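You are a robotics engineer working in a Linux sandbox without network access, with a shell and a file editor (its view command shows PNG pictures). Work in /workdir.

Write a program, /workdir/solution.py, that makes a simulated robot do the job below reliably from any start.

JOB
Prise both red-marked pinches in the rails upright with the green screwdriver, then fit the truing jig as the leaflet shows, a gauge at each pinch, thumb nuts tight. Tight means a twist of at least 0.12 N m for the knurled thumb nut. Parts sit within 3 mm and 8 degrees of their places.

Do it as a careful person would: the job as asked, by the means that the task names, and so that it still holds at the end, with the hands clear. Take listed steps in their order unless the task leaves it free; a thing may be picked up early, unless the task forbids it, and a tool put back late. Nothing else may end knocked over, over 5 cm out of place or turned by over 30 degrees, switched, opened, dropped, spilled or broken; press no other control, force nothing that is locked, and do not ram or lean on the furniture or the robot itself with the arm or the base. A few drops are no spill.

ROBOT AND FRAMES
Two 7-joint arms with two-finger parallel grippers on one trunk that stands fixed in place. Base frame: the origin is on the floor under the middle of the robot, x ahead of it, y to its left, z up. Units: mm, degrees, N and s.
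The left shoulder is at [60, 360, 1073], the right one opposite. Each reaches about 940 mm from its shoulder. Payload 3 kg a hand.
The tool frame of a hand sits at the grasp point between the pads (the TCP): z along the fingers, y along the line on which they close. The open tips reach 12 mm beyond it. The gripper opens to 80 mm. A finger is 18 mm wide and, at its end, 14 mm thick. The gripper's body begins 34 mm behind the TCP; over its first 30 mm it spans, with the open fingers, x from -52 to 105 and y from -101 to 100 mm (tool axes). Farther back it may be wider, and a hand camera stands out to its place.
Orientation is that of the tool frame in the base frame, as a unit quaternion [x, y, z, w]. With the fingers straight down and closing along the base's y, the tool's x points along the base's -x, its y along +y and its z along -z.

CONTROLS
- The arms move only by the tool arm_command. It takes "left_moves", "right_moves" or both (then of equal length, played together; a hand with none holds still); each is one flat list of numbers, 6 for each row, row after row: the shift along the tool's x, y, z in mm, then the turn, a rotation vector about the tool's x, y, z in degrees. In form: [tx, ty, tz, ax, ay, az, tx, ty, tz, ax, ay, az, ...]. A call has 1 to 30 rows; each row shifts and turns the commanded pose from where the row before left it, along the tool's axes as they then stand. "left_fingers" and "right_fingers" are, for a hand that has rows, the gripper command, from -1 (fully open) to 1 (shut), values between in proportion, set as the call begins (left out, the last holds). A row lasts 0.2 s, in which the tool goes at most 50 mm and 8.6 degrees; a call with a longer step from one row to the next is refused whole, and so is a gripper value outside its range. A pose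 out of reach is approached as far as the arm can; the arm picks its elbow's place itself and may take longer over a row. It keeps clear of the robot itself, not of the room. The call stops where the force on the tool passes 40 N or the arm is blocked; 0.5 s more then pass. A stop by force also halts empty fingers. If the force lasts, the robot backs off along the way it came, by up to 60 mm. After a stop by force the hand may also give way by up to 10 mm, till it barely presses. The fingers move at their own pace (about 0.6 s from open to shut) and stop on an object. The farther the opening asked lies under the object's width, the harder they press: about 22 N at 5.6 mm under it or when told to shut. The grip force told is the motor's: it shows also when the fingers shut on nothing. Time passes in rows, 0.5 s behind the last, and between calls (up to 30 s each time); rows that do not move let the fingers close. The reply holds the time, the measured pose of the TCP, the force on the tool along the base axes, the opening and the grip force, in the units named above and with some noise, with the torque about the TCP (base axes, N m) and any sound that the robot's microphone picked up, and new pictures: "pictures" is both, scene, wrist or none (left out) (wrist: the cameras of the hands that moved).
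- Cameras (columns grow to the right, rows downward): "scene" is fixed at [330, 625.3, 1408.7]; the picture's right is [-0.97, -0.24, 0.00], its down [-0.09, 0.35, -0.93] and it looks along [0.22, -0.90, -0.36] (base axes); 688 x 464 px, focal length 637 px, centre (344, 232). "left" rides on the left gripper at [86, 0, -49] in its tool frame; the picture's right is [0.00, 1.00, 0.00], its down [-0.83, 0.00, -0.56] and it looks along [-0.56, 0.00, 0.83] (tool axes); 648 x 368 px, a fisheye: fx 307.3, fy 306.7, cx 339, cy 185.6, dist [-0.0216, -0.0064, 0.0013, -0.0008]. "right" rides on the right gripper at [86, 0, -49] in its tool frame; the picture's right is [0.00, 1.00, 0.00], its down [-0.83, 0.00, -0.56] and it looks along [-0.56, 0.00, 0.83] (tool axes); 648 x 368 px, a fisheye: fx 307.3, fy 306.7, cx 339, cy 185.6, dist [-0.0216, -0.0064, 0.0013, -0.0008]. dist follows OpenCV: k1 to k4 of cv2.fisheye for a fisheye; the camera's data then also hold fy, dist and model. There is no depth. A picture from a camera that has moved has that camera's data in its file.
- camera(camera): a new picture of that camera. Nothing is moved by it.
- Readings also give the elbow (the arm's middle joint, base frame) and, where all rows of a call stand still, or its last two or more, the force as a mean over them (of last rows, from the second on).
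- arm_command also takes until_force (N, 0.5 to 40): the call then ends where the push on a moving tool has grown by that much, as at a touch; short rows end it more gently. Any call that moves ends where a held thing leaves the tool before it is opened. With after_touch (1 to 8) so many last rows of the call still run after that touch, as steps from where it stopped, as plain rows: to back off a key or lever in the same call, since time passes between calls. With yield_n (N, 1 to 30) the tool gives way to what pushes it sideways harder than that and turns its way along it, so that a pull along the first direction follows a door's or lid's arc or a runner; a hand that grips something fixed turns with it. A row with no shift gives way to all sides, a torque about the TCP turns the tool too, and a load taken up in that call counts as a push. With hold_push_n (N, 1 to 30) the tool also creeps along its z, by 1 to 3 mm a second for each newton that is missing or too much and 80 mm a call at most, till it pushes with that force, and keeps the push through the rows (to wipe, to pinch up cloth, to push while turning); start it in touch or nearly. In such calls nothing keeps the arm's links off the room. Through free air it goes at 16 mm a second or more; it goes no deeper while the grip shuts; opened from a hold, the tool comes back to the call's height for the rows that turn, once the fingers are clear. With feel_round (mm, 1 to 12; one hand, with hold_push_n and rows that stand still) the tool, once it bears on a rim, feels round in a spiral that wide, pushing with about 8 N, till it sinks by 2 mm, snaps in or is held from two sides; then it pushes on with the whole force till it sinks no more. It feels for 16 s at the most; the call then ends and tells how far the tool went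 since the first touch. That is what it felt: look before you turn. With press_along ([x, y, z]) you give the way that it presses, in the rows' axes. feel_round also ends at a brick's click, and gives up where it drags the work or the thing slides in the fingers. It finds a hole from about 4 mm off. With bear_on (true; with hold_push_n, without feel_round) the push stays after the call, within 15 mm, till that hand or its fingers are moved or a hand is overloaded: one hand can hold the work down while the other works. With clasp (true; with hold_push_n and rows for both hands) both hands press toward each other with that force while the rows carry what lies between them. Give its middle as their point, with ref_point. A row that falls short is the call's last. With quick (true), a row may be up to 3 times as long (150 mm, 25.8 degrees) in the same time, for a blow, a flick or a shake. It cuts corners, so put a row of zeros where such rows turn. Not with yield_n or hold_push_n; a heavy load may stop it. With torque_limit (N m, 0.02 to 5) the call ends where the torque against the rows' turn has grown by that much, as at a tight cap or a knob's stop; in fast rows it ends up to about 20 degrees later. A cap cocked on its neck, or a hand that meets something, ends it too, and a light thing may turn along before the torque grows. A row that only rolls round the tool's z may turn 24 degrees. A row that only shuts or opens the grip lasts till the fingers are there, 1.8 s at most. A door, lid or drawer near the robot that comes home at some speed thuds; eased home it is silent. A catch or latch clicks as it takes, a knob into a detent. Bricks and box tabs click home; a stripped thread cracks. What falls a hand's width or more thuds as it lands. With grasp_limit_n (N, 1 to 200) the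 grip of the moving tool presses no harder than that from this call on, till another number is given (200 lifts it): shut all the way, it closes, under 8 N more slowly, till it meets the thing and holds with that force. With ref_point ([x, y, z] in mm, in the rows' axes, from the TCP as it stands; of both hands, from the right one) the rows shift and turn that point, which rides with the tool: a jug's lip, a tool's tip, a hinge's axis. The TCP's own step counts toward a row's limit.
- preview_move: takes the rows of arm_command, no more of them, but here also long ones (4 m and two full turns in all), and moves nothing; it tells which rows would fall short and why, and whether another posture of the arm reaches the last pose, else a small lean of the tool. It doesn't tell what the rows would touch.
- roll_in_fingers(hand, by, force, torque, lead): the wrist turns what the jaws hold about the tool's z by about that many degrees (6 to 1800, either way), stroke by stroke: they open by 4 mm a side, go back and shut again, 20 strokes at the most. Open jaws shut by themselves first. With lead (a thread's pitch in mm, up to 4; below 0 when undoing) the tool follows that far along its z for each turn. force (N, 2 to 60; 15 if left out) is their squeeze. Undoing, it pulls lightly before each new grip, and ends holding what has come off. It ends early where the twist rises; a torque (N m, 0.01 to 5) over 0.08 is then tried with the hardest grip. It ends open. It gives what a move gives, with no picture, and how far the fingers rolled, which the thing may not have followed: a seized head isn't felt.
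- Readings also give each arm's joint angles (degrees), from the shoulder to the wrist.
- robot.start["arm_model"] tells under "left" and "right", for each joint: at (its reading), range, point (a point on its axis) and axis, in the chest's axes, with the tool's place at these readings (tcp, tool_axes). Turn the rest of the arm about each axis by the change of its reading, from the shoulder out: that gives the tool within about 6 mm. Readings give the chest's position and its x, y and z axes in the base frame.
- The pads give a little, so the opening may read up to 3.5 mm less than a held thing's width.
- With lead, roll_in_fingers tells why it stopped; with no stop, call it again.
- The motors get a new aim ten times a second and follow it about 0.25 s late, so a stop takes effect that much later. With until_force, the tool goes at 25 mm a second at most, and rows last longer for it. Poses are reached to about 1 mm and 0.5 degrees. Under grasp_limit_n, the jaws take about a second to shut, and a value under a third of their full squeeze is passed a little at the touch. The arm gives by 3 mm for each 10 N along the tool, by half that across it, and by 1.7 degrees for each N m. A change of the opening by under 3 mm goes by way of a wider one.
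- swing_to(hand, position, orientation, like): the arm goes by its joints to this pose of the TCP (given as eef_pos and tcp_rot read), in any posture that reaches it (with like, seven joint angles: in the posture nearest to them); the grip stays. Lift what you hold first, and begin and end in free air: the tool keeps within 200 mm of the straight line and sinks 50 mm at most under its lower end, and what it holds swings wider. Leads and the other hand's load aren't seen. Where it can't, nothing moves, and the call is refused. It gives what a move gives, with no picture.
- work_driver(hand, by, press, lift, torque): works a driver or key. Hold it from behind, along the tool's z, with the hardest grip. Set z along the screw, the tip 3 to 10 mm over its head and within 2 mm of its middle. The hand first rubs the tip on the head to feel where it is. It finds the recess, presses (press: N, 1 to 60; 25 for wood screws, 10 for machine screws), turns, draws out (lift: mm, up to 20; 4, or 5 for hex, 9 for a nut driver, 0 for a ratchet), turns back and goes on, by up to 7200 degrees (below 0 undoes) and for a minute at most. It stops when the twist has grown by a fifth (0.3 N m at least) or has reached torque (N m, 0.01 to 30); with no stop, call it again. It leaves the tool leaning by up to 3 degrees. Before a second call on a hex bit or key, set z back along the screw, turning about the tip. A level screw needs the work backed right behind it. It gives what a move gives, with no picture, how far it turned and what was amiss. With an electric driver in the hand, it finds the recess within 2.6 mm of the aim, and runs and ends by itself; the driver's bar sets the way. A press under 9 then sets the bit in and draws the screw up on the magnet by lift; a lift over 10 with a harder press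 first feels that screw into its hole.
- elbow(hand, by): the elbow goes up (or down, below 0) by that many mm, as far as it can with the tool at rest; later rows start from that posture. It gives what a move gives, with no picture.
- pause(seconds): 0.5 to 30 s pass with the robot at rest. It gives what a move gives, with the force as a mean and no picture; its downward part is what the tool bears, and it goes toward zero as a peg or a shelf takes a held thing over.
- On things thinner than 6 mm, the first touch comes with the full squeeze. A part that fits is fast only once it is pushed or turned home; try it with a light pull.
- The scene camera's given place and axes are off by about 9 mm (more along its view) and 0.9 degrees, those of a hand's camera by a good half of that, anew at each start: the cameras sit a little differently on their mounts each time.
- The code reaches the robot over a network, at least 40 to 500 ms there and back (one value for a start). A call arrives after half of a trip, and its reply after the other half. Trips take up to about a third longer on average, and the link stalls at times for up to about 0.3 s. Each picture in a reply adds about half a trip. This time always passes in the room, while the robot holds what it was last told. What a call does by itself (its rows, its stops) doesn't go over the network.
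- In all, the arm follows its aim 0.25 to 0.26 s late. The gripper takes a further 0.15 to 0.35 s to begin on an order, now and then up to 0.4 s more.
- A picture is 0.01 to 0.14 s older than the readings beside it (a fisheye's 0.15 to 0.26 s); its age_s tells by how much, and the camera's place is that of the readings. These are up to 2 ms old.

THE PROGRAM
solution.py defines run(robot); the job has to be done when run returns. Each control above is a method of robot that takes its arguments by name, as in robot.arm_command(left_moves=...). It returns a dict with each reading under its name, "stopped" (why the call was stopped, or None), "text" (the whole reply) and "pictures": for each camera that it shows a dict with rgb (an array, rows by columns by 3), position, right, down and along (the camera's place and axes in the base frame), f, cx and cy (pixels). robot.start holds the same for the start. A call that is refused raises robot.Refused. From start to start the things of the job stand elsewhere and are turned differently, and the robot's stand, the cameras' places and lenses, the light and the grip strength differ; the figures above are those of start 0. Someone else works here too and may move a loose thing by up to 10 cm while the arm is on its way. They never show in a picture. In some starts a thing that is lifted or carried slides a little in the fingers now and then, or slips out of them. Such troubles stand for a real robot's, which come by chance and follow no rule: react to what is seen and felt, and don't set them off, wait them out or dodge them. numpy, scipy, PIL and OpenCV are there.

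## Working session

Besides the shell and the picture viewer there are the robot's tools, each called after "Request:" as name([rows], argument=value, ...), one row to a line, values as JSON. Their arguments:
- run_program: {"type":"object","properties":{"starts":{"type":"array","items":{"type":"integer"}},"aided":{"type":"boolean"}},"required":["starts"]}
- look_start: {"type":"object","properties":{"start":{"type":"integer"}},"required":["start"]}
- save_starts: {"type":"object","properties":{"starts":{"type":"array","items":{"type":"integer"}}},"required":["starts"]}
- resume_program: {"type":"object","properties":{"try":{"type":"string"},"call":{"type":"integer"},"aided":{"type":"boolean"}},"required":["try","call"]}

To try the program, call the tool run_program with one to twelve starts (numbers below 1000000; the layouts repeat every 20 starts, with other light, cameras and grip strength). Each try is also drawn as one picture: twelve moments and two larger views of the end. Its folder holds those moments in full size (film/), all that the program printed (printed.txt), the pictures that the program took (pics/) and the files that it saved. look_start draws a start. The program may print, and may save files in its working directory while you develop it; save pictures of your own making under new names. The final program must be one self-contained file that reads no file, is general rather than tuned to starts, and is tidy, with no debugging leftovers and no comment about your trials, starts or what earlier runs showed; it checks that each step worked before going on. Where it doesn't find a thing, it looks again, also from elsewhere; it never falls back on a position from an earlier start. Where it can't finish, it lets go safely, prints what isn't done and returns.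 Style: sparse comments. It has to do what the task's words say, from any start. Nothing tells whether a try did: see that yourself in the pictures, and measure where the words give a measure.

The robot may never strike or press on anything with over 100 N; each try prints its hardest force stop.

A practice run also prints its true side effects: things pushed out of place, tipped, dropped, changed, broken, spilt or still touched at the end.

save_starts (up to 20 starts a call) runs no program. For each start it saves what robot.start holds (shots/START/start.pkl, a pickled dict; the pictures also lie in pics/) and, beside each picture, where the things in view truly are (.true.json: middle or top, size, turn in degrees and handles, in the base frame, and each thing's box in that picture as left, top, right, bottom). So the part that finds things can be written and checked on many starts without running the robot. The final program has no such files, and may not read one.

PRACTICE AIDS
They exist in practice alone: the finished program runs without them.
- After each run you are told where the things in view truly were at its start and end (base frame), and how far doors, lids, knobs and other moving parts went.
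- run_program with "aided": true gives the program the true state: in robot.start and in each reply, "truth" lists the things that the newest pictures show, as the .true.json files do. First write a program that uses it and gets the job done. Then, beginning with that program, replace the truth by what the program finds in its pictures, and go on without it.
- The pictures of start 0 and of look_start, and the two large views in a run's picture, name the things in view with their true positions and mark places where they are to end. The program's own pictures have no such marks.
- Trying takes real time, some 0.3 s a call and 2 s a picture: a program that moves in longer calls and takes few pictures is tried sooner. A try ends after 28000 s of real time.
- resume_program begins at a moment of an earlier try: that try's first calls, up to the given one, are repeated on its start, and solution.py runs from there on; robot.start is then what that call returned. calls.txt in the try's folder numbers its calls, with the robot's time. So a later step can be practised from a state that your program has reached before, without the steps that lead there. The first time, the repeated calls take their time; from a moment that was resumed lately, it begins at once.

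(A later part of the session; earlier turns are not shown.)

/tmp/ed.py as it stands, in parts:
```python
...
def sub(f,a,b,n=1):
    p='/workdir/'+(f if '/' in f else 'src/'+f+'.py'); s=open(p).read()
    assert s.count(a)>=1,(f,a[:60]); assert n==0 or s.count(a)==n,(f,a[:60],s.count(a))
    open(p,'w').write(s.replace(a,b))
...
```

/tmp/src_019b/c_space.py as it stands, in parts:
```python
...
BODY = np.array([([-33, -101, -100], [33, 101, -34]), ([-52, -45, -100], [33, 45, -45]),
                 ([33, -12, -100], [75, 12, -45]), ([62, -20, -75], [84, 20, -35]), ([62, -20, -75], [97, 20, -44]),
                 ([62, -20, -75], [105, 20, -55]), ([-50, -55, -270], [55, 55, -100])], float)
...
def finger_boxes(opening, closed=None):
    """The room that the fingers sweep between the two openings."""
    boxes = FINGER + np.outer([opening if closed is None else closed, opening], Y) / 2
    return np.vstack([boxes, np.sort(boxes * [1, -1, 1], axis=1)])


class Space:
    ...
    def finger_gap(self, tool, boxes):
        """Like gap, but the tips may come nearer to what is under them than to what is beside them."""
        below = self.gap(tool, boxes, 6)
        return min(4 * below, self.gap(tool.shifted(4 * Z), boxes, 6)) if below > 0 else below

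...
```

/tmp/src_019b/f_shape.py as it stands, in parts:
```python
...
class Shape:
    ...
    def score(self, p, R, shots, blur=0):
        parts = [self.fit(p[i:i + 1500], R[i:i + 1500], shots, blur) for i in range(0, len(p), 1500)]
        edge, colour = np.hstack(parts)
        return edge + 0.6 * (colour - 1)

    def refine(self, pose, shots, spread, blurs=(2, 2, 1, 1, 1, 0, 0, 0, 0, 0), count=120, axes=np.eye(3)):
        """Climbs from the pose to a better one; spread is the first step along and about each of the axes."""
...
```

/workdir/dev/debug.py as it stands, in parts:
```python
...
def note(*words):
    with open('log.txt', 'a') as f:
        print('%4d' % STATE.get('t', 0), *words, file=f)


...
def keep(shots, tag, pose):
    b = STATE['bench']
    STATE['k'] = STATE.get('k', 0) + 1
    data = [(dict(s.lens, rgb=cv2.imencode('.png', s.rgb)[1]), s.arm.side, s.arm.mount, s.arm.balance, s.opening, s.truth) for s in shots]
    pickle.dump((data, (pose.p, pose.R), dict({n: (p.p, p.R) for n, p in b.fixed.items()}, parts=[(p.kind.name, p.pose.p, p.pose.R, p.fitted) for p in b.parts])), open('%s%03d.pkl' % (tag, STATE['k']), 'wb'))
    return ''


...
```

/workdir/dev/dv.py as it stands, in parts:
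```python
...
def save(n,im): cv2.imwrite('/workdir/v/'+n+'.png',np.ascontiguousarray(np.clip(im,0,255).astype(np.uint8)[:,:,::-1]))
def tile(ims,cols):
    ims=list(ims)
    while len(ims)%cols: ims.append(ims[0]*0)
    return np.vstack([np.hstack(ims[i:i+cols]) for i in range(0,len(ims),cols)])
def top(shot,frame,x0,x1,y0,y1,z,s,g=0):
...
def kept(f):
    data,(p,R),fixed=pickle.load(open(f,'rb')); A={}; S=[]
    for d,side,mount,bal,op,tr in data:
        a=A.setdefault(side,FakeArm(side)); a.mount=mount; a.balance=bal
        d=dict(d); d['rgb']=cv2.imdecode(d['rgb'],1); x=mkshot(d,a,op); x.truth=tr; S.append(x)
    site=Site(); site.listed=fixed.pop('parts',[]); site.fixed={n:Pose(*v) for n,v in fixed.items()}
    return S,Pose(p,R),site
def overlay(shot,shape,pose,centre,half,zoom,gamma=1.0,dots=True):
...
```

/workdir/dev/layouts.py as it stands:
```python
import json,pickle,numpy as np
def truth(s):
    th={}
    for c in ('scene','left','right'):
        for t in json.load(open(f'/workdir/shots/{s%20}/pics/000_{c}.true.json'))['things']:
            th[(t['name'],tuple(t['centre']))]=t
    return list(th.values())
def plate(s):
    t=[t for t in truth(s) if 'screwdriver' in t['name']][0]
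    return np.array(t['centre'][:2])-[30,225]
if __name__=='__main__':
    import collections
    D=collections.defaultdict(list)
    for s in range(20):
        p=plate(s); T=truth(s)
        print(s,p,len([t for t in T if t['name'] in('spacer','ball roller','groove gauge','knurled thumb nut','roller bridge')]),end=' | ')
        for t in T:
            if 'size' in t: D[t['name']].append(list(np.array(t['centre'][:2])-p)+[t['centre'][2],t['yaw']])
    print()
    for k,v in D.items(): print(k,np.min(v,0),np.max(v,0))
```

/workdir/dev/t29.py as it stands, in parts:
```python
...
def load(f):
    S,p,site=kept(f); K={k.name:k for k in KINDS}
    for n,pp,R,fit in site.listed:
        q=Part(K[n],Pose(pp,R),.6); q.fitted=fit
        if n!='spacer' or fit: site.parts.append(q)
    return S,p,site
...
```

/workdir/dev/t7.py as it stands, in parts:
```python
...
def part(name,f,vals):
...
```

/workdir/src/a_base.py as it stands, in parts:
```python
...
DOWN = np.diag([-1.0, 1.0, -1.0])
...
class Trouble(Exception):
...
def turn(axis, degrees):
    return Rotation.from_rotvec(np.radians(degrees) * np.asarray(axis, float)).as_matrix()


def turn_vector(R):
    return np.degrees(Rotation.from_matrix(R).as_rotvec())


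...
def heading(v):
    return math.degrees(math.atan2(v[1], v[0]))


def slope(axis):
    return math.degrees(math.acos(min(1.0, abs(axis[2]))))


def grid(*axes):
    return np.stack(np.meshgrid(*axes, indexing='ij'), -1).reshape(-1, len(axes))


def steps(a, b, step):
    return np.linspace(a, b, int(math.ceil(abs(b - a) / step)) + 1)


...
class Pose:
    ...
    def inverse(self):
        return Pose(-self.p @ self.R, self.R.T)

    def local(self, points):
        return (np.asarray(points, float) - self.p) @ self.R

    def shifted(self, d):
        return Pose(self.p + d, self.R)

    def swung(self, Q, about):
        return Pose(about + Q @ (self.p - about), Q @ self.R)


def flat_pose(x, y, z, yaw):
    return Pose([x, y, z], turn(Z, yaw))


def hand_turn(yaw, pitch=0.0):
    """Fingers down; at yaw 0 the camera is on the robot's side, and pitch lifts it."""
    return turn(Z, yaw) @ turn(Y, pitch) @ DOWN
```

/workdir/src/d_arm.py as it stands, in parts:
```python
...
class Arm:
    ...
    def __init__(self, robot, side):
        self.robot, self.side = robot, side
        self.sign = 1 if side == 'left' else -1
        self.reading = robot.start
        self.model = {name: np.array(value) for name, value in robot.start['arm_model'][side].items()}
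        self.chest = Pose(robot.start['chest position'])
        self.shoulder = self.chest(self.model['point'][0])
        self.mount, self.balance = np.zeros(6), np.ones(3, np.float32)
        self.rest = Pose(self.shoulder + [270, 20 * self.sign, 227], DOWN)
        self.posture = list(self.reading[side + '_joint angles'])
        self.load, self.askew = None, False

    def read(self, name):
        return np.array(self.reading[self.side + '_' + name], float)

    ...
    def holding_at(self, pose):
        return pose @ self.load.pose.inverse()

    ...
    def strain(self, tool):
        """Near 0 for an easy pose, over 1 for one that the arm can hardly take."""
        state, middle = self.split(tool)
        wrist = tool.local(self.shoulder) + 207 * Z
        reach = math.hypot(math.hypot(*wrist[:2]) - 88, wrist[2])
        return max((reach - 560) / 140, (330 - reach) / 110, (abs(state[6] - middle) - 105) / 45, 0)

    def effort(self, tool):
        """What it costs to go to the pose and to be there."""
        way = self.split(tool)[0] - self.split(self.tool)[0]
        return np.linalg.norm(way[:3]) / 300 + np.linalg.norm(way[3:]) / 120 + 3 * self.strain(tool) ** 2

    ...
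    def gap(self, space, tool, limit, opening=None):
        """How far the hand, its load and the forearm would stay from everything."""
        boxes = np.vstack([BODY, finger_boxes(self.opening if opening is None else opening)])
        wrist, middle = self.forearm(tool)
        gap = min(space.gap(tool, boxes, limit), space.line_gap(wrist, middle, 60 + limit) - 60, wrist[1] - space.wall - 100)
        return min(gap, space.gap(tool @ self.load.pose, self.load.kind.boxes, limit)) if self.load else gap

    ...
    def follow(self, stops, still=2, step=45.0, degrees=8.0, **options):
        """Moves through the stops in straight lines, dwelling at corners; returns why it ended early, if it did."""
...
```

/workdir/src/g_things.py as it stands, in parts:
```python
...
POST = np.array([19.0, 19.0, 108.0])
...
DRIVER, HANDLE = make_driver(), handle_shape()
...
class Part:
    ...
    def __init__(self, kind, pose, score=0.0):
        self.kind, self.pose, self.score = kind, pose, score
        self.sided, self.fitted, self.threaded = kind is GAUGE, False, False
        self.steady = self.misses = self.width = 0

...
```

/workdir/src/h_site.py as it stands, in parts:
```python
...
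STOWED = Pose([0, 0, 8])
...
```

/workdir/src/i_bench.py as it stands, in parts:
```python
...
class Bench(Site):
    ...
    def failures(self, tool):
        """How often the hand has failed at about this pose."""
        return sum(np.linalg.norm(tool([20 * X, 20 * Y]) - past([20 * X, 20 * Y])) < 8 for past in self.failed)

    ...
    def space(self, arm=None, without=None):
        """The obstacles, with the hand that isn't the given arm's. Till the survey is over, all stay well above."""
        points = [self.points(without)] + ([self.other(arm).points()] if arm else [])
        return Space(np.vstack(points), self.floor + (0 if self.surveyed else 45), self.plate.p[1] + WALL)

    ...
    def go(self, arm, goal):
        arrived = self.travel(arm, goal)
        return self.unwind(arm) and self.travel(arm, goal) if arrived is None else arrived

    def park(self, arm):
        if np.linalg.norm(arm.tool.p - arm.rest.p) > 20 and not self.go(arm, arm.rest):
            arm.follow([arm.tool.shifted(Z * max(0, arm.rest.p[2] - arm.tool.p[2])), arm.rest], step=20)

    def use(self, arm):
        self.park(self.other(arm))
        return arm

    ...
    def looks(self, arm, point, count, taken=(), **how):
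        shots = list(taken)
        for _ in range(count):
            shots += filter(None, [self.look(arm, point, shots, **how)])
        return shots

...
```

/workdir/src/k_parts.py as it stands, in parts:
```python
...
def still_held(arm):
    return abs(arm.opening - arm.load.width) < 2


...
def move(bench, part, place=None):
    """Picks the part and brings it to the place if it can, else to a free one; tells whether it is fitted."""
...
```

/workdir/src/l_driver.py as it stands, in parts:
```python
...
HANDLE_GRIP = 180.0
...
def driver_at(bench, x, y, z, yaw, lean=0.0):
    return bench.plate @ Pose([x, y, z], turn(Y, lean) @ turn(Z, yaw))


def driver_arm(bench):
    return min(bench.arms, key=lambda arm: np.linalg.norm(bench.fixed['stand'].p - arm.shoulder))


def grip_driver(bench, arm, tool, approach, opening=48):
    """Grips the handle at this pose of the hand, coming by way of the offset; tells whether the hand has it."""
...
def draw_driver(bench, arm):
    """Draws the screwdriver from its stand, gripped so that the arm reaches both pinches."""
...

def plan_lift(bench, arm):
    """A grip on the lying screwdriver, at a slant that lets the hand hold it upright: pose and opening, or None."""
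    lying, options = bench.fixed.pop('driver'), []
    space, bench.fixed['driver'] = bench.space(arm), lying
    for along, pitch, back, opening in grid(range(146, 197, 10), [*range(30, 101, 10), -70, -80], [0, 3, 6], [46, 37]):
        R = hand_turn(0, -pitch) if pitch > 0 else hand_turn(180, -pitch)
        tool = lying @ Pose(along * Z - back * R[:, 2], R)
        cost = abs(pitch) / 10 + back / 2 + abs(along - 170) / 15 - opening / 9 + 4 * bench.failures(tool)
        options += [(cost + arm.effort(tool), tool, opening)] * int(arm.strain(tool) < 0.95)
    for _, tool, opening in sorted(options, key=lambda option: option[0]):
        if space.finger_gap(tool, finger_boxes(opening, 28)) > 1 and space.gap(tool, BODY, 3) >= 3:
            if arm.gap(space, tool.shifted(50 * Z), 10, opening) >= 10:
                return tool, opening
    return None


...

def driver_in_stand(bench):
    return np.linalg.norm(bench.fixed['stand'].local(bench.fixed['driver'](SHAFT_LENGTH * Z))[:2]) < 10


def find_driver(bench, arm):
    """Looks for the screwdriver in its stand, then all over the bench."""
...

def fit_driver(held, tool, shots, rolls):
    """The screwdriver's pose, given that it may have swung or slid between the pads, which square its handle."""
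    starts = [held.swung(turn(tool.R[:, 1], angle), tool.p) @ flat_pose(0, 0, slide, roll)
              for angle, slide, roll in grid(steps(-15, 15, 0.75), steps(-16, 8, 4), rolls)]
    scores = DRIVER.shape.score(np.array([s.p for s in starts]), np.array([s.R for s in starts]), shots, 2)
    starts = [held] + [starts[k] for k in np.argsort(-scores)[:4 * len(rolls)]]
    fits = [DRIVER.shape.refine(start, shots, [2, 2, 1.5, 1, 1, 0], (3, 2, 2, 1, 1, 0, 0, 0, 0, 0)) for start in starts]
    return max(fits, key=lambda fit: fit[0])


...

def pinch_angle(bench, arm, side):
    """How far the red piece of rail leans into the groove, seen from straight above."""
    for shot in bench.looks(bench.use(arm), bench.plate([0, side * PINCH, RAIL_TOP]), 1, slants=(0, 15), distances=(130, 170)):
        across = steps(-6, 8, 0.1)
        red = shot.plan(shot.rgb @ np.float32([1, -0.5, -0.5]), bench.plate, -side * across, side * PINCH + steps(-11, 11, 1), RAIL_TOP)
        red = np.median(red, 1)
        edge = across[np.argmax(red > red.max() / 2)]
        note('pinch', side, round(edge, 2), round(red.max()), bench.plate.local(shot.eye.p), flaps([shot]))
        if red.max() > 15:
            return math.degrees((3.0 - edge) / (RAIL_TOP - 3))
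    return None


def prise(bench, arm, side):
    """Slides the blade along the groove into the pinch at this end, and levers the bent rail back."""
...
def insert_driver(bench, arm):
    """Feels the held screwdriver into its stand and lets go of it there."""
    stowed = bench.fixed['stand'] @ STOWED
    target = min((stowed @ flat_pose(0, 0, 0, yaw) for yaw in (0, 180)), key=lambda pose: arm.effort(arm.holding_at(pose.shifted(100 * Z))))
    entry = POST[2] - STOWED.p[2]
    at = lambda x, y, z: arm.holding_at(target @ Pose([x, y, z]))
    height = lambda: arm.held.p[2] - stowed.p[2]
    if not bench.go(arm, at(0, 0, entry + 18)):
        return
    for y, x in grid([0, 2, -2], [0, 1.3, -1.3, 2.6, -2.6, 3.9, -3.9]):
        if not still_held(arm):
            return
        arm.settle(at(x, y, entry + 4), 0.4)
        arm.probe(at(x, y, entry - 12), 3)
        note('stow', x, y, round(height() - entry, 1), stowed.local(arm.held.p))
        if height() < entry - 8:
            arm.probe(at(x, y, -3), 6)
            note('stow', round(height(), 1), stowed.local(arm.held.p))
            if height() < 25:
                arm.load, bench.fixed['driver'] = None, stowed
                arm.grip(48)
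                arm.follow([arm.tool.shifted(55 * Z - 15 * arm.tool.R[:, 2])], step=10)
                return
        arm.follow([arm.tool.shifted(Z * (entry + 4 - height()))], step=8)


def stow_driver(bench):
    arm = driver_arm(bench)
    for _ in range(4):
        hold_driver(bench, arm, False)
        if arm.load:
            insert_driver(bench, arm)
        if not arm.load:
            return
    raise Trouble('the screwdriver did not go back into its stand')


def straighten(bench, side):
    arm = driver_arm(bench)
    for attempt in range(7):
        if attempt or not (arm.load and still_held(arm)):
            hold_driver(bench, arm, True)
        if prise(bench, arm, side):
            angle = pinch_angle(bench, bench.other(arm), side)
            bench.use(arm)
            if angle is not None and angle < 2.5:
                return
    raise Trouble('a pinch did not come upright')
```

```bash
cd /workdir; cat > dev/t39.py <<'E'
exec(open('/workdir/dev/dv.py').read())
ims=[]
for f in sys.argv[1:]:
    S,held,site=kept(f); tool=held@Pose([0,0,180],DOWN)
    sc,p=fit_driver(held,tool,S,(0,))
    print(f[-17:],round(sc,2),held.local(p.p).round(1),turn_vector(held.R.T@p.R).round(1),[ (s.eye.p-held.p).round(0) for s in S], [round(DRIVER.shape.score(p.p[None],p.R[None],[s])[0],2) for s in S])
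    print([ (t['centre'], t.get('tilt')) for s in S[:1] for t in s.truth if 'screwdr' in t['name']], p(102.5*Z))
    ims+=[overlay(s,DRIVER.shape,p,p(40*Z),90,2.4) for s in S]
save('a',tile(ims,3))
E
OMP_NUM_THREADS=1 python3 dev/t39.py data/r022/108/driver001.pkl data/r022/108/driver003.pkl
```

```text
108/driver001.pkl 0.41 [ 0.4 -2.1  2.1] [-0.9  0.1  0. ] [array([   1., -173.,  109.]), array([-187., -109.,  130.]), array([  86., -149.,  110.])] [np.float64(0.51), np.float64(0.41), np.float64(0.32)]
[([499.0, -1.0, 1151.0], 90)] [ 498.9    -0.75 1153.75]
108/driver003.pkl 0.38 [24.5  1.2  4.4] [ 0.1 -8.3 -0. ] [array([   1., -173.,  110.]), array([-187., -110.,  131.]), array([  87., -149.,  109.])] [np.float64(0.46), np.float64(0.46), np.float64(0.26)]
[([500.0, -9.0, 1151.0], 87)] [ 500.86   -8.6  1152.78]
```

View /workdir/v/a.png

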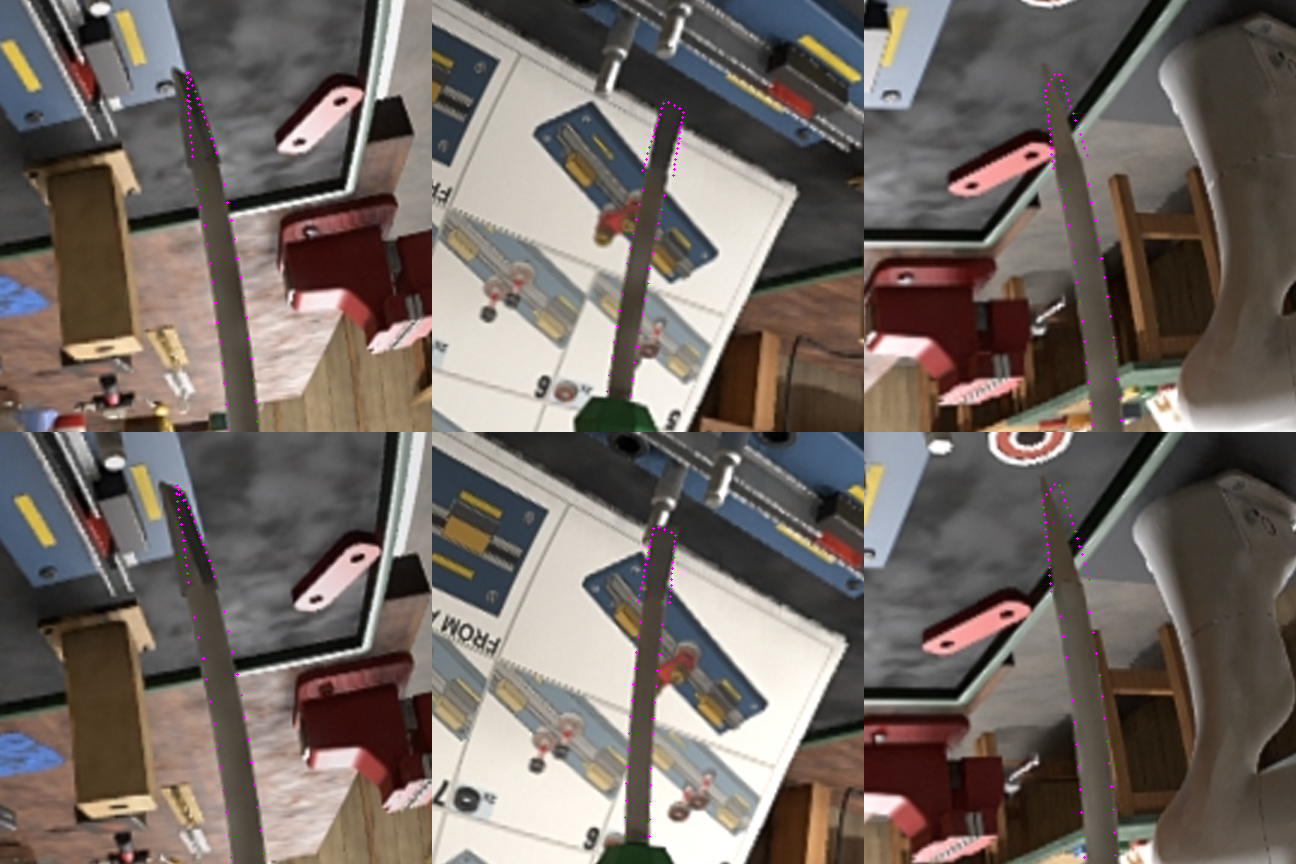

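```bash
cd /workdir; cat > dev/t39.py <<'E'
exec(open('/workdir/dev/dv.py').read())
ims=[]
for f in sys.argv[1:]:
    S,held,site=kept(f); tool=held@Pose([0,0,180],DOWN)
    sc,p=fit_driver(held,tool,S,(0,))
    out=[]
    for roll in range(-90,90,15):
        s,q=DRIVER.shape.refine(p@flat_pose(0,0,0,roll),S,[1,1,2,.3,.3,0],(2,1,1,0,0,0,0))
        out.append((roll,round(float(s),2)))
    print(f[-17:],round(sc,2),out)
    ims+=[overlay(s,None,p,p(18*Z),27,4,0.6) for s in S]+[overlay(s,DRIVER.shape,p,p(18*Z),27,4,0.6) for s in S]
save('a',tile(ims,6))
E
ls data/r022/102/*.pkl; OMP_NUM_THREADS=1 python3 dev/t39.py data/r022/108/driver001.pkl data/r022/108/driver003.pkl data/r022/102/driver001.pkl data/r022/107/driver001.pkl; cat runs/022_start108/calls.txt | sed -n 105,135p | cut -c1-200
```

```text
data/r022/102/close004.pkl
data/r022/102/driver001.pkl
data/r022/102/driver005.pkl
data/r022/102/driver006.pkl
data/r022/102/driver007.pkl
data/r022/102/lying003.pkl
data/r022/102/stand002.pkl
108/driver001.pkl 0.41 [(-90, 0.41), (-75, 0.39), (-60, 0.38), (-45, 0.4), (-30, 0.44), (-15, 0.42), (0, 0.41), (15, 0.45), (30, 0.53), (45, 0.46), (60, 0.4), (75, 0.39)]
108/driver003.pkl 0.38 [(-90, 0.4), (-75, 0.39), (-60, 0.37), (-45, 0.38), (-30, 0.38), (-15, 0.38), (0, 0.38), (15, 0.42), (30, 0.51), (45, 0.45), (60, 0.4), (75, 0.4)]
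102/driver001.pkl 0.53 [(-90, 0.43), (-75, 0.39), (-60, 0.41), (-45, 0.43), (-30, 0.44), (-15, 0.53), (0, 0.52), (15, 0.5), (30, 0.43), (45, 0.43), (60, 0.43), (75, 0.43)]
107/driver001.pkl 0.51 [(-90, 0.39), (-75, 0.36), (-60, 0.34), (-45, 0.38), (-30, 0.44), (-15, 0.49), (0, 0.51), (15, 0.47), (30, 0.4), (45, 0.36), (60, 0.35), (75, 0.37)]
105 145.5 s preview_move
106 151.1 s arm_command
107 153.2 s arm_command
108 153.4 s preview_move
109 156.0 s arm_command
110 158.0 s arm_command
111 161.0 s arm_command
112 163.1 s arm_command
113 167.3 s arm_command
114 167.5 s preview_move
115 171.7 s arm_command
116 172.8 s elbow
117 172.9 s preview_move
118 176.2 s arm_command
119 176.3 s camera
120 176.6 s preview_move
121 178.9 s arm_command
122 179.0 s camera
123 180.4 s elbow
124 180.9 s preview_move
125 183.7 s arm_command
126 183.8 s camera
127 184.1 s preview_move
128 188.0 s arm_command
129 188.6 s preview_move
130 190.4 s arm_command
131 193.2 s arm_command
132 194.5 s arm_command
133 195.7 s arm_command
134 196.9 s arm_command
135 198.1 s arm_command
```

View /workdir/v/a.png

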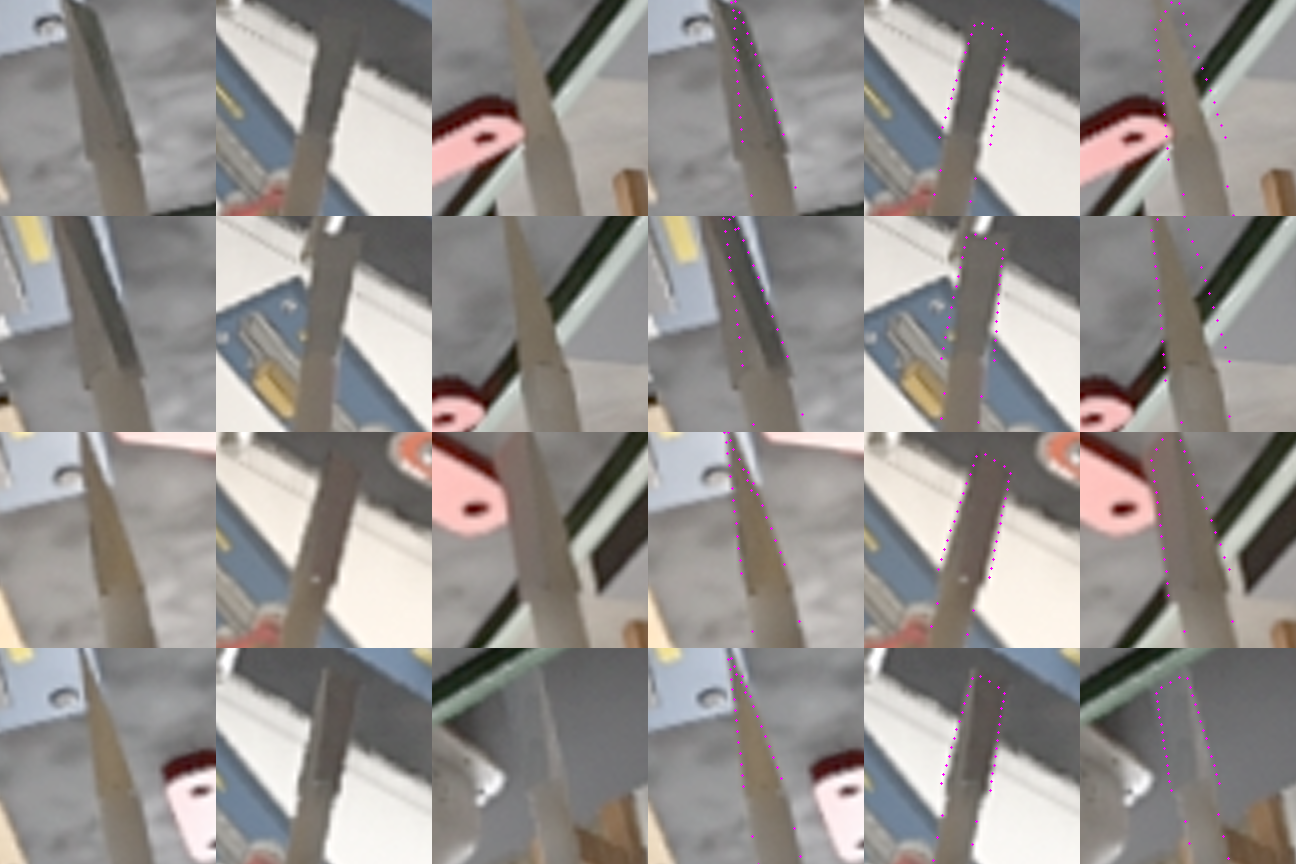

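```bash
cd /workdir; cat > dev/t40.py <<'E'
exec(open('/workdir/dev/dv.py').read())
for f in sys.argv[1:]:
    S,held,site=kept(f); tool=held@Pose([0,0,180],DOWN)
    sc,p=fit_driver(held,tool,S,(0,))
    out=[]
    for roll in range(-45,50,15):
        s,q=DRIVER.shape.refine(p@flat_pose(0,0,0,roll),S,[1,1,2,.3,.3,0],(2,1,1,0,0,0,0),60)
        out.append(round(float(s)*100))
    T=[t for s in S[:1] for t in s.truth if 'screwdr' in t['name']]
    print(f[5:],round(sc,2),out,-45+15*int(np.argmax(out)),[{k:v for k,v in t.items() if k in('turn','tilt','size')} for t in T], round(heading(p.R[:,0])),flush=True)
E
ls data/r0*/*/driver*.pkl | wc -l; ls data/r0*/*/driver*.pkl | xargs -P2 -n 20 env OMP_NUM_THREADS=1 python3 dev/t40.py | sort
```

```text
60
r018/40/driver001.pkl 0.54 [38, 40, 52, 54, 51, 45, 44] 0 [{'size': [205.0, 28.0, 28.0], 'tilt': 90}] -90
r018/40/driver002.pkl 0.54 [37, 41, 50, 53, 47, 41, 43] 0 [{'size': [205.0, 28.0, 28.0], 'tilt': 90}] -90
r018/41/driver001.pkl 0.55 [41, 45, 50, 55, 47, 43, 44] 0 [{'size': [205.0, 28.0, 28.0], 'tilt': 90}] -90
r018/41/driver002.pkl 0.52 [37, 41, 48, 52, 49, 44, 42] 0 [{'size': [205.0, 28.0, 28.0], 'tilt': 90}] -90
r018/42/driver002.pkl 0.53 [44, 47, 48, 53, 47, 44, 44] 0 [{'size': [205.0, 28.0, 28.0], 'tilt': 90}] -90
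r018/42/driver003.pkl 0.55 [43, 45, 51, 55, 48, 43, 45] 0 [{'size': [205.0, 28.0, 28.0], 'tilt': 90}] -90
r018/43/driver002.pkl 0.46 [33, 33, 38, 46, 41, 35, 36] 0 [{'size': [205.0, 28.0, 28.0], 'tilt': 90}] -90
r018/43/driver003.pkl 0.46 [35, 38, 42, 46, 41, 36, 38] 0 [{'size': [205.0, 28.0, 28.0], 'tilt': 90}] -90
r018/45/driver001.pkl 0.56 [40, 43, 50, 56, 48, 44, 44] 0 [{'size': [205.0, 28.0, 28.0], 'tilt': 90}] -90
r018/45/driver002.pkl 0.56 [42, 43, 50, 55, 46, 42, 43] 0 [{'size': [205.0, 28.0, 28.0], 'tilt': 90}] -90
r018/46/driver001.pkl 0.44 [34, 34, 36, 44, 39, 32, 30] 0 [{'size': [205.0, 28.0, 28.0], 'tilt': 90}] -90
r018/46/driver002.pkl 0.43 [32, 34, 37, 43, 38, 33, 32] 0 [{'size': [205.0, 28.0, 28.0], 'tilt': 90}] -90
r018/47/driver002.pkl 0.52 [40, 45, 49, 52, 48, 43, 41] 0 [{'size': [205.0, 28.0, 28.0], 'tilt': 90}] -90
r018/47/driver003.pkl 0.52 [42, 46, 49, 52, 47, 43, 39] 0 [{'size': [205.0, 28.0, 28.0], 'tilt': 90}] -90
r018/48/driver001.pkl 0.51 [37, 41, 46, 51, 45, 42, 41] 0 [{'size': [205.0, 28.0, 28.0], 'tilt': 90}] -90
r018/48/driver002.pkl 0.52 [35, 40, 46, 52, 47, 40, 42] 0 [{'size': [205.0, 28.0, 28.0], 'tilt': 90}] -90
r018/49/driver001.pkl 0.56 [37, 40, 49, 55, 50, 44, 44] 0 [{'size': [205.0, 28.0, 28.0], 'tilt': 90}] -90
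r018/49/driver002.pkl 0.55 [36, 41, 45, 55, 50, 42, 43] 0 [{'size': [205.0, 28.0, 28.0], 'tilt': 90}] -90
r019/60/driver001.pkl 0.54 [38, 42, 51, 54, 48, 43, 43] 0 [{'size': [205.0, 28.0, 28.0], 'tilt': 90}] -90
r019/60/driver002.pkl 0.53 [37, 43, 49, 53, 49, 42, 42] 0 [{'size': [205.0, 28.0, 28.0], 'tilt': 90}] -90
r019/66/driver001.pkl 0.47 [35, 36, 40, 47, 36, 31, 34] 0 [{'size': [205.0, 28.0, 28.0], 'tilt': 90}] -90
r019/66/driver002.pkl 0.48 [33, 36, 39, 48, 39, 37, 35] 0 [{'size': [205.0, 28.0, 28.0], 'tilt': 90}] -90
r019/67/driver001.pkl 0.52 [41, 46, 48, 52, 47, 42, 40] 0 [{'size': [205.0, 28.0, 28.0], 'tilt': 90}] -90
r019/67/driver002.pkl 0.52 [38, 42, 49, 52, 44, 44, 39] 0 [{'size': [205.0, 28.0, 28.0], 'tilt': 90}] -90
r019/69/driver001.pkl 0.51 [39, 43, 48, 51, 46, 41, 43] 0 [{'size': [205.0, 28.0, 28.0], 'tilt': 90}] -90
r019/69/driver002.pkl 0.51 [34, 38, 46, 51, 45, 42, 42] 0 [{'size': [205.0, 28.0, 28.0], 'tilt': 90}] -90
r019/71/driver001.pkl 0.54 [40, 44, 52, 54, 51, 44, 44] 0 [{'size': [205.0, 28.0, 28.0], 'tilt': 90}] -90
r019/71/driver002.pkl 0.48 [35, 39, 47, 48, 45, 40, 41] 0 [{'size': [205.0, 28.0, 28.0], 'tilt': 90}] -90
r019/72/driver002.pkl 0.5 [36, 38, 48, 50, 45, 41, 40] 0 [{'size': [205.0, 28.0, 28.0], 'tilt': 90}] -90
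r019/72/driver003.pkl 0.55 [37, 40, 48, 54, 51, 45, 43] 0 [{'size': [205.0, 28.0, 28.0], 'tilt': 89}] -90
r019/74/driver001.pkl 0.53 [36, 39, 48, 53, 49, 44, 40] 0 [{'size': [205.0, 28.0, 28.0], 'tilt': 90}] -90
r019/74/driver002.pkl 0.53 [36, 41, 47, 53, 48, 42, 41] 0 [{'size': [205.0, 28.0, 28.0], 'tilt': 90}] -90
r019/77/driver001.pkl 0.45 [32, 36, 38, 45, 41, 33, 32] 0 [{'size': [205.0, 28.0, 28.0], 'tilt': 90}] -90
r019/77/driver002.pkl 0.45 [32, 33, 36, 45, 42, 34, 34] 0 [{'size': [205.0, 28.0, 28.0], 'tilt': 90}] -90
r019/78/driver002.pkl 0.48 [34, 36, 41, 48, 41, 35, 37] 0 [{'size': [205.0, 28.0, 28.0], 'tilt': 90}] -90
r019/78/driver003.pkl 0.46 [32, 33, 40, 46, 39, 32, 32] 0 [{'size': [205.0, 28.0, 28.0], 'tilt': 90}] -90
r019/78/driver004.pkl 0.48 [34, 34, 39, 47, 40, 35, 35] 0 [{'size': [205.0, 28.0, 28.0], 'tilt': 90}] -90
r019/79/driver002.pkl 0.49 [35, 40, 45, 49, 48, 41, 38] 0 [{'size': [205.0, 28.0, 28.0], 'tilt': 90}] -90
r019/79/driver003.pkl 0.51 [38, 43, 48, 51, 46, 40, 40] 0 [{'size': [205.0, 28.0, 28.0], 'tilt': 90}] -90
r019/79/driver004.pkl 0.48 [40, 44, 51, 48, 51, 43, 41] -15 [{'size': [205.0, 28.0, 28.0], 'tilt': 90}] -90
r019/79/driver005.pkl 0.48 [40, 45, 51, 48, 51, 43, 42] -15 [{'size': [205.0, 28.0, 28.0], 'tilt': 90}] -90
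r019/79/driver006.pkl 0.45 [39, 45, 48, 45, 46, 43, 40] -15 [{'size': [205.0, 28.0, 28.0], 'tilt': 90}] -90
r019/79/driver007.pkl 0.56 [38, 42, 50, 56, 51, 44, 43] 0 [{'size': [205.0, 28.0, 28.0], 'tilt': 90}] -90
r020/82/driver001.pkl 0.51 [35, 38, 46, 51, 46, 43, 38] 0 [{'size': [205.0, 28.0, 28.0], 'tilt': 90}] -90
r020/83/driver001.pkl 0.47 [36, 33, 40, 47, 43, 33, 35] 0 [{'size': [205.0, 28.0, 28.0], 'tilt': 90}] -90
r020/83/driver002.pkl 0.49 [37, 36, 40, 48, 43, 36, 36] 0 [{'size': [205.0, 28.0, 28.0], 'tilt': 90}] -90
r020/87/driver001.pkl 0.55 [43, 46, 51, 55, 50, 45, 41] 0 [{'size': [205.0, 28.0, 28.0], 'tilt': 90}] -90
r020/88/driver001.pkl 0.55 [40, 46, 52, 55, 53, 42, 45] 0 [{'size': [205.0, 28.0, 28.0], 'tilt': 90}] -90
r022/102/driver001.pkl 0.53 [43, 44, 53, 53, 50, 44, 43] -15 [{'size': [205.0, 28.0, 28.0], 'tilt': 90}] -89
r022/102/driver005.pkl 0.49 [37, 41, 48, 49, 48, 46, 41] 0 [{'size': [205.0, 28.0, 28.0], 'tilt': 90}] -90
r022/102/driver006.pkl 0.54 [39, 42, 48, 54, 46, 45, 41] 0 [{'size': [205.0, 28.0, 28.0], 'tilt': 90}] -90
r022/102/driver007.pkl 0.53 [38, 41, 47, 53, 48, 44, 40] 0 [{'size': [205.0, 28.0, 28.0], 'tilt': 89}] -90
r022/107/driver001.pkl 0.51 [37, 44, 49, 51, 46, 40, 36] 0 [{'size': [205.0, 28.0, 28.0], 'tilt': 90}] -90
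r022/108/driver001.pkl 0.41 [40, 44, 42, 41, 45, 53, 46] 30 [{'size': [205.0, 28.0, 28.0], 'tilt': 90}] -90
r022/108/driver002.pkl 0.4 [37, 41, 39, 39, 46, 56, 46] 30 [{'size': [205.0, 28.0, 28.0], 'tilt': 91}] -90
r022/108/driver003.pkl 0.38 [38, 36, 37, 38, 41, 51, 44] 30 [{'size': [205.0, 28.0, 28.0], 'tilt': 87}] -90
r022/108/driver004.pkl 0.4 [36, 37, 33, 40, 43, 48, 44] 30 [{'size': [205.0, 28.0, 28.0], 'tilt': 91}] -90
r022/108/driver005.pkl 0.4 [37, 38, 37, 40, 44, 52, 43] 30 [{'size': [205.0, 28.0, 28.0], 'tilt': 91}] -90
r022/108/driver006.pkl 0.42 [38, 38, 38, 42, 44, 53, 46] 30 [{'size': [205.0, 28.0, 28.0], 'tilt': 91}] -90
r022/108/driver007.pkl 0.42 [40, 42, 39, 41, 45, 55, 47] 30 [{'size': [205.0, 28.0, 28.0], 'tilt': 91}] -90
```

```bash
cd /workdir; grep -n "stow" data/r022/108/log.txt data/r022/102/log.txt | cut -c1-150; cat > /tmp/t.py <<'E'
exec(open('/workdir/dev/dv.py').read())
S,held,site=kept('data/r022/102/stand002.pkl')
st=site.fixed['stand']
save('a',tile([top(s,st,-25,25,-25,25,108,8,10) for s in S],3))
E
python3 /tmp/t.py
```

```text
data/r022/108/log.txt:58: 380 stow 0.0 0.0 -12.1 [-0.9 -0.2 87.9]
data/r022/108/log.txt:59: 386 stow 2.2 [ 1.  -0.   2.2]
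data/r022/102/log.txt:59: 494 stow 0.0 0.0 -12.2 [ 0.2 -0.2 87.8]
data/r022/102/log.txt:60: 500 stow 2.4 [ 1.4 -0.5  2.4]
data/r022/102/log.txt:79: 641 stow 0.0 0.0 -11.7 [-0.6 -0.9 88.3]
data/r022/102/log.txt:80: 647 stow 1.5 [0.6 0.2 1.5]
```

View /workdir/v/a.png

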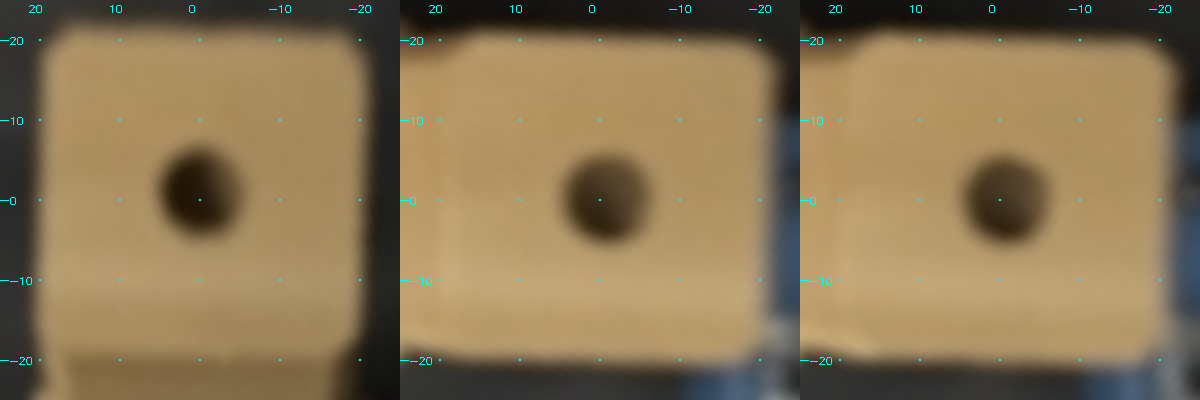

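```bash
cd /workdir; cat dev/ed.py; python3 - <<'E'
exec(open('/workdir/dev/ed.py').read())
f='/workdir/src/l_driver.py'
s=open(f).read()
a=s.index('def plan_lift'); b=s.index('def driver_in_stand')
s=s[:a]+'''def plan_lift(bench):
    """A grip on the lying screwdriver, at a slant that lets the hand hold it upright: arm, pose and opening, or None."""
    lying, options = bench.fixed.pop('driver'), []
    space, bench.fixed['driver'] = bench.space(), lying
    upright = [bench.fixed['stand'] @ flat_pose(0, 0, POST[2] + 20, yaw) for yaw in range(0, 360, 45)]
    for along, pitch, back, opening in grid(range(146, 197, 10), [*range(30, 101, 10), -70, -80], [0, 3, 6], [46, 37]):
        R = hand_turn(0, -pitch) if pitch > 0 else hand_turn(180, -pitch)
        grip = Pose(along * Z - back * R[:, 2], R)
        cost = abs(pitch) / 10 + back / 2 + abs(along - 170) / 15 - opening / 9 + 4 * bench.failures(lying @ grip)
        for arm in bench.arms:
            if arm.strain(lying @ grip) < 0.95 and any(arm.strain(pose @ grip) < 0.9 for pose in upright):
                options.append((cost + arm.effort(lying @ grip), arm, lying @ grip, opening))
    for _, arm, tool, opening in sorted(options, key=lambda option: option[0]):
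        if space.finger_gap(tool, finger_boxes(opening, 28)) > 1 and space.gap(tool, BODY, 3) >= 3:
            if arm.gap(space, tool.shifted(50 * Z), 10, opening) >= 10:
                return arm, tool, opening
    return None


def lift_driver(bench):
    plan = plan_lift(bench)
    note('lift driver', plan and (plan[0].side, bench.fixed['driver'].local(plan[1].p), slope(plan[1].R[:, 2]), plan[2]))
    if not plan:
        handle = bench.fixed['driver'](HANDLE_GRIP * Z)
        move(bench, min(bench.parts, key=lambda part: np.linalg.norm(part.pose.p - handle)))
        return
    arm, tool, opening = plan
    if grip_driver(bench, bench.use(arm), tool, 35 * Z, opening):
        arm.follow([arm.tool.shifted(70 * Z)], step=8)
        arm.load.askew = True


'''+s[b:]
a=s.index('def fit_driver'); b=s.index('def pinch_angle')
s=s[:a]+'''def fit_driver(held, tool, shots):
    """The screwdriver's pose, given that it may have swung, slid or rolled between the pads."""
    shape, best = DRIVER.shape, lambda fits: max(fits, key=lambda fit: fit[0])
    starts = [held.swung(turn(tool.R[:, 1], angle), tool.p) @ Pose(slide * Z)
              for angle, slide in grid(steps(-15, 15, 0.75), steps(-16, 8, 4))]
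    scores = shape.score(np.array([s.p for s in starts]), np.array([s.R for s in starts]), shots, 2)
    starts = [held] + [starts[k] for k in np.argsort(-scores)[:4]]
    fit = best(shape.refine(start, shots, [2, 2, 1.5, 1, 1, 0], (3, 2, 2, 1, 1, 0, 0, 0, 0, 0)) for start in starts)
    rolled = [fit[1] @ flat_pose(0, 0, 0, roll) for roll in range(-90, 90, 15)]
    fits = [shape.refine(start, shots, [1, 1, 2, 0.3, 0.3, 0], (2, 1, 1, 0, 0, 0, 0), 60) for start in rolled]
    unrolled = best([fit, fits[6]])
    return best(fits) if best(fits)[0] > unrolled[0] + 0.05 else unrolled


def measure_driver(bench, arm):
    """Has the other hand's camera see where the tip is and how the blade is turned."""
    other = bench.other(arm)
    tools = [arm.holding_at(driver_at(bench, -40, 0, 75, yaw)) for yaw in range(0, 360, 45)]
    tool = min(tools, key=lambda tool: max(arm.strain(tool), 0.9) * 10 - arm.sign * tool.R[0, 1])
    if not bench.go(arm, tool) or not still_held(arm):
        return False
    shots = bench.looks(other, arm.held(30 * Z), 3, slants=(65,), distances=(190, 240))
    bench.park(other)
    score, pose = fit_driver(arm.held, arm.tool, shots)
    note('driver', len(shots), round(score, 2), arm.held.local(pose.p), turn_vector(arm.held.R.T @ pose.R), keep(shots, 'driver', arm.held))
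    if len(shots) > 1 and score > DRIVER.least:
        arm.load.pose = arm.tool.inverse() @ pose
        arm.load.askew |= abs(arm.load.pose.R[1, 0]) > 0.2
    return still_held(arm)


def driver_holder(bench):
    for arm in bench.arms:
        if arm.load and not still_held(arm):
            arm.load = None
            arm.grip(60)
    return next((arm for arm in bench.arms if arm.load), None)


def hold_driver(bench, for_work):
    """The arm that holds the screwdriver, if for work in a proper grip; else None if it is in its stand."""
    for attempt in range(8):
        if not driver_holder(bench):
            if attempt > 2 or 'driver' not in bench.fixed:
                find_driver(bench, driver_arm(bench))
            if not driver_in_stand(bench):
                lift_driver(bench)
            elif for_work:
                draw_driver(bench, bench.use(driver_arm(bench)))
            else:
                return None
        arm = driver_holder(bench)
        if arm and measure_driver(bench, arm):
            if not (arm.load.askew and for_work):
                return arm
            insert_driver(bench, arm)
    raise Trouble('the screwdriver could not be taken up')


'''+s[b:]
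a=s.index("    target = min((stowed @ flat_pose"); b=s.index("    entry = POST[2] - STOWED.p[2]")
s=s[:a]+'''    cost = lambda yaw: arm.effort(arm.holding_at(stowed @ flat_pose(0, 0, 100, yaw))) + 3 * (yaw % 180 > 0)
    target = stowed @ flat_pose(0, 0, 0, min(range(0, 360, 30), key=cost))
'''+s[b:]
a=s.index('def stow_driver')
s=s[:a]+'''def stow_driver(bench):
    for _ in range(4):
        arm = hold_driver(bench, False)
        if arm:
            insert_driver(bench, arm)
        if not (arm and arm.load):
            return
    raise Trouble('the screwdriver did not go back into its stand')


def straighten(bench, side):
    for attempt in range(7):
        arm = driver_holder(bench)
        if arm and attempt in (2, 4):
            arm.load.askew = True
        if attempt or not arm:
            arm = hold_driver(bench, True)
        if prise(bench, arm, side):
            angle = pinch_angle(bench, bench.other(arm), side)
            bench.use(arm)
            if angle is not None and angle < 2.5:
                return
    raise Trouble('a pinch did not come upright')
'''
open(f,'w').write(s)
sub('/workdir/src/d_arm.py',"self.load, self.askew = None, False","self.load = None")
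sub('/workdir/src/g_things.py',"self.sided, self.fitted, self.threaded = kind is GAUGE, False, False","self.sided, self.fitted, self.threaded, self.askew = kind is GAUGE, False, False, False")
E
cat > dev/t37.py <<'E'
exec(open('/workdir/dev/dv.py').read())
for f in sys.argv[1:]:
    S,held,site=kept(f); tool=held@Pose([0,0,180],DOWN); t=time.time()
    out=[]
    for roll in (0,60):
        h=held@flat_pose(0,0,0,roll)
        sc,p=fit_driver(h,tool,S); out+=[round(sc,2),held.local(p.p).round(1),turn_vector(held.R.T@p.R).round(0)]
    print(f[-17:],*out,'%.0fs'%(time.time()-t),flush=True)
E
ls data/r019/79/driver*.pkl data/r022/*/driver*.pkl data/r019/7[147]/driver*.pkl | xargs -P2 -n 12 env OMP_NUM_THREADS=1 python3 dev/t37.py | sort; cat dev/t38.py
```

```text
import re
def sub(f,a,b,n=1):
    p='/workdir/'+(f if '/' in f else 'src/'+f+'.py'); s=open(p).read()
    assert s.count(a)>=1,(f,a[:60]); assert n==0 or s.count(a)==n,(f,a[:60],s.count(a))
    open(p,'w').write(s.replace(a,b))
def between(f,a,b,new):
    p='/workdir/'+(f if '/' in f else 'src/'+f+'.py'); s=open(p).read()
    i=s.index(a); j=len(s) if b is None else s.index(b,i+1)
    open(p,'w').write(s[:i]+new+s[j:])
/71/driver001.pkl 0.54 [0.9 0.1 3.1] [0. 1. 0.] 0.54 [0.9 0.1 3.2] [0. 1. 0.] 2s
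/71/driver002.pkl 0.48 [1.7 0.1 3.2] [-0. -0. -0.] 0.48 [1.7 0.1 3.4] [-0. -0.  0.] 1s
/74/driver001.pkl 0.53 [ 0.3 -0.6  1.8] [-0. -0. -0.] 0.53 [ 0.3 -0.6  1.8] [-0.  0. -0.] 1s
/74/driver002.pkl 0.53 [-1.8  0.7  2.2] [0. 1. 0.] 0.53 [-1.8  0.7  1.9] [0. 1. 0.] 2s
/77/driver001.pkl 0.45 [-0.4  0.1 -0. ] [ 0. -0. -0.] 0.45 [-0.4  0.1 -0. ] [ 0. -0. -0.] 2s
/77/driver002.pkl 0.45 [-1.8 -1.1  2.9] [-0.  1. -0.] 0.45 [-1.8 -1.1  3. ] [-0.  1.  0.] 2s
/79/driver002.pkl 0.49 [ 0.9 -0.4  1.6] [0. 0. 0.] 0.47 [ 1.5 -0.8  2.1] [-0. -0. 15.] 2s
/79/driver003.pkl 0.51 [-0.4  1.2  1. ] [ 1. -0.  0.] 0.51 [-0.3  1.1  1. ] [ 1. -0. -0.] 2s
/79/driver004.pkl 0.48 [12.5 -2.6  0.2] [-1. -4.  0.] 0.51 [12.3 -3.1  2.9] [ -1.  -4. -15.] 2s
/79/driver005.pkl 0.48 [11.8 -1.4  2.1] [-0. -4.  0.] 0.51 [11.7 -1.7  2.7] [  0.  -4. -15.] 2s
/79/driver006.pkl 0.45 [11.8 -1.1  0.5] [ 0. -4. -0.] 0.47 [11.8 -1.4  0.7] [  0.  -3. -15.] 2s
/79/driver007.pkl 0.56 [ 1.4 -0.   1.4] [-0. -1. -0.] 0.56 [1.3 0.1 1.4] [ 0. -1. -0.] 2s
102/driver001.pkl 0.53 [ 0.7 -0.7 -0.3] [0. 1. 0.] 0.53 [ 0.7 -0.4  3.3] [  0.   1. -15.] 2s
102/driver005.pkl 0.49 [-0.3  0.   2.6] [ 0.  0. -0.] 0.49 [-0.5 -0.1  2.9] [0. 0. 0.] 2s
102/driver006.pkl 0.54 [0.8 0.2 0.4] [ 0.  0. -0.] 0.54 [0.8 0.2 0.4] [0. 0. 0.] 2s
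102/driver007.pkl 0.53 [ 0.5 -1.   2. ] [-0. -0. -0.] 0.54 [ 0.5 -1.   1.9] [-0. -0. -0.] 2s
107/driver001.pkl 0.51 [-0.3 -0.5  1.7] [-0.  0.  0.] 0.5 [ 0.  -0.7  0.3] [-0. -0. -0.] 2s
108/driver001.pkl 0.53 [ 0.4 -1.3  2.1] [-0.  0. 30.] 0.53 [ 0.5 -1.2  2.2] [-0.  0. 30.] 2s
108/driver002.pkl 0.56 [-0.3  2.  -2.2] [ 1. -0. 30.] 0.56 [-0.3  2.  -2.3] [ 1. -0. 30.] 2s
108/driver003.pkl 0.51 [24.3  2.7  2.6] [-1. -8. 30.] 0.51 [24.2  2.7  2.5] [-1. -8. 30.] 2s
108/driver004.pkl 0.48 [-1.4  0.5  0.1] [ 1.  0. 30.] 0.49 [-1.5  0.5  0.1] [ 1.  1. 30.] 2s
108/driver005.pkl 0.52 [ 0.1  1.1 -1.7] [ 1. -0. 30.] 0.52 [-0.1  1.1 -1.6] [ 1. -0. 30.] 2s
108/driver006.pkl 0.53 [-0.   0.9  0.1] [ 1. -0. 30.] 0.52 [-0.3  0.8  0.5] [ 1.  0. 30.] 2s
108/driver007.pkl 0.55 [-1.3  1.3 -0.9] [ 1.  0. 30.] 0.54 [-1.   1.3 -0.9] [ 1. -0. 30.] 2s
exec(open('/workdir/dev/harness.py').read().split("if __name__")[0])
rng=np.random.default_rng(int(sys.argv[1])); res=[]
b=make_bench(3); b.fixed['driver']=b.plate@Pose([-93.2,117.3,2.7],turn(Z,58)@turn(Y,90))@Pose(-155*Z); p=plan_lift(b,b.left); print('83:',p and (b.fixed['driver'].local(p[0].p),slope(p[0].R[:,2]),p[1]))
for i in range(30):
    n=rng.integers(20); b=make_bench(n); del b.fixed['driver']; Q=b.points(); Q=Q[Q[:,2]<1030]
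    while 1:
        tip=b.plate([rng.normal(0,25),rng.uniform(-100,200),0]); a=rng.uniform(0,360); best=None
        for t in range(70,101,2):
            R=turn(Z,a)@turn(Y,t); P=Pose(tip,R)(DRIVER.cloud); d,k=cKDTree(P[:,:2]).query(Q[:,:2]); 
            near=d<2; low=np.array([0.]); 
            z=np.interp(Pose(tip,R).local(np.c_[Q[near,:2],0*Q[near,2]+tip[2]])[:,2],[0,99,100,205],[4,4,14,14])
            axis=tip[2]+Pose(tip,turn(Z,a)).local(Q[near])[:,0]/np.tan(np.radians(t))
            up=max((Q[near,2]+z-axis).max(initial=-99),960-P[:,2].min()); pose=Pose(tip+up*Z,R)
            if best is None or pose(135*Z)[2]<best(135*Z)[2]: best=pose
        L=b.plate.local(best(np.outer([0,205],Z)))
        if (L[:,0]>-140).all() and (L[:,0]<95).all() and np.hypot(*(L[1,:2]-[30,225]))>50: break
    b.fixed['driver']=best; t=time.time(); p=plan_lift(b,b.left)
    s=''
    if p:
        held=p[0].inverse()@best; st=b.fixed['stand']@STOWED
        s=[round(min(max(b.left.strain(st@flat_pose(0,0,z,y+r)@held.inverse()) for z in (0,118))+9*(b.left.gap(b.space(b.left),st@flat_pose(0,0,118,y+r)@held.inverse(),14)<14) for y in (0,180)),1) for r in (0,45,90,135)]
    print(n,int(a),L[1].astype(int),p and int(np.degrees(np.arccos(-p[0].R[:,2]@best.R[:,2]))),s,'%.0fs'%(time.time()-t),flush=True)Traceback (most recent call last):
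  File "<stdin>", line 129, in <module>
  File "<string>", line 3, in sub
FileNotFoundError: [Errno 2] No such file or directory: '/workdir//workdir/src/d_arm.py'
```

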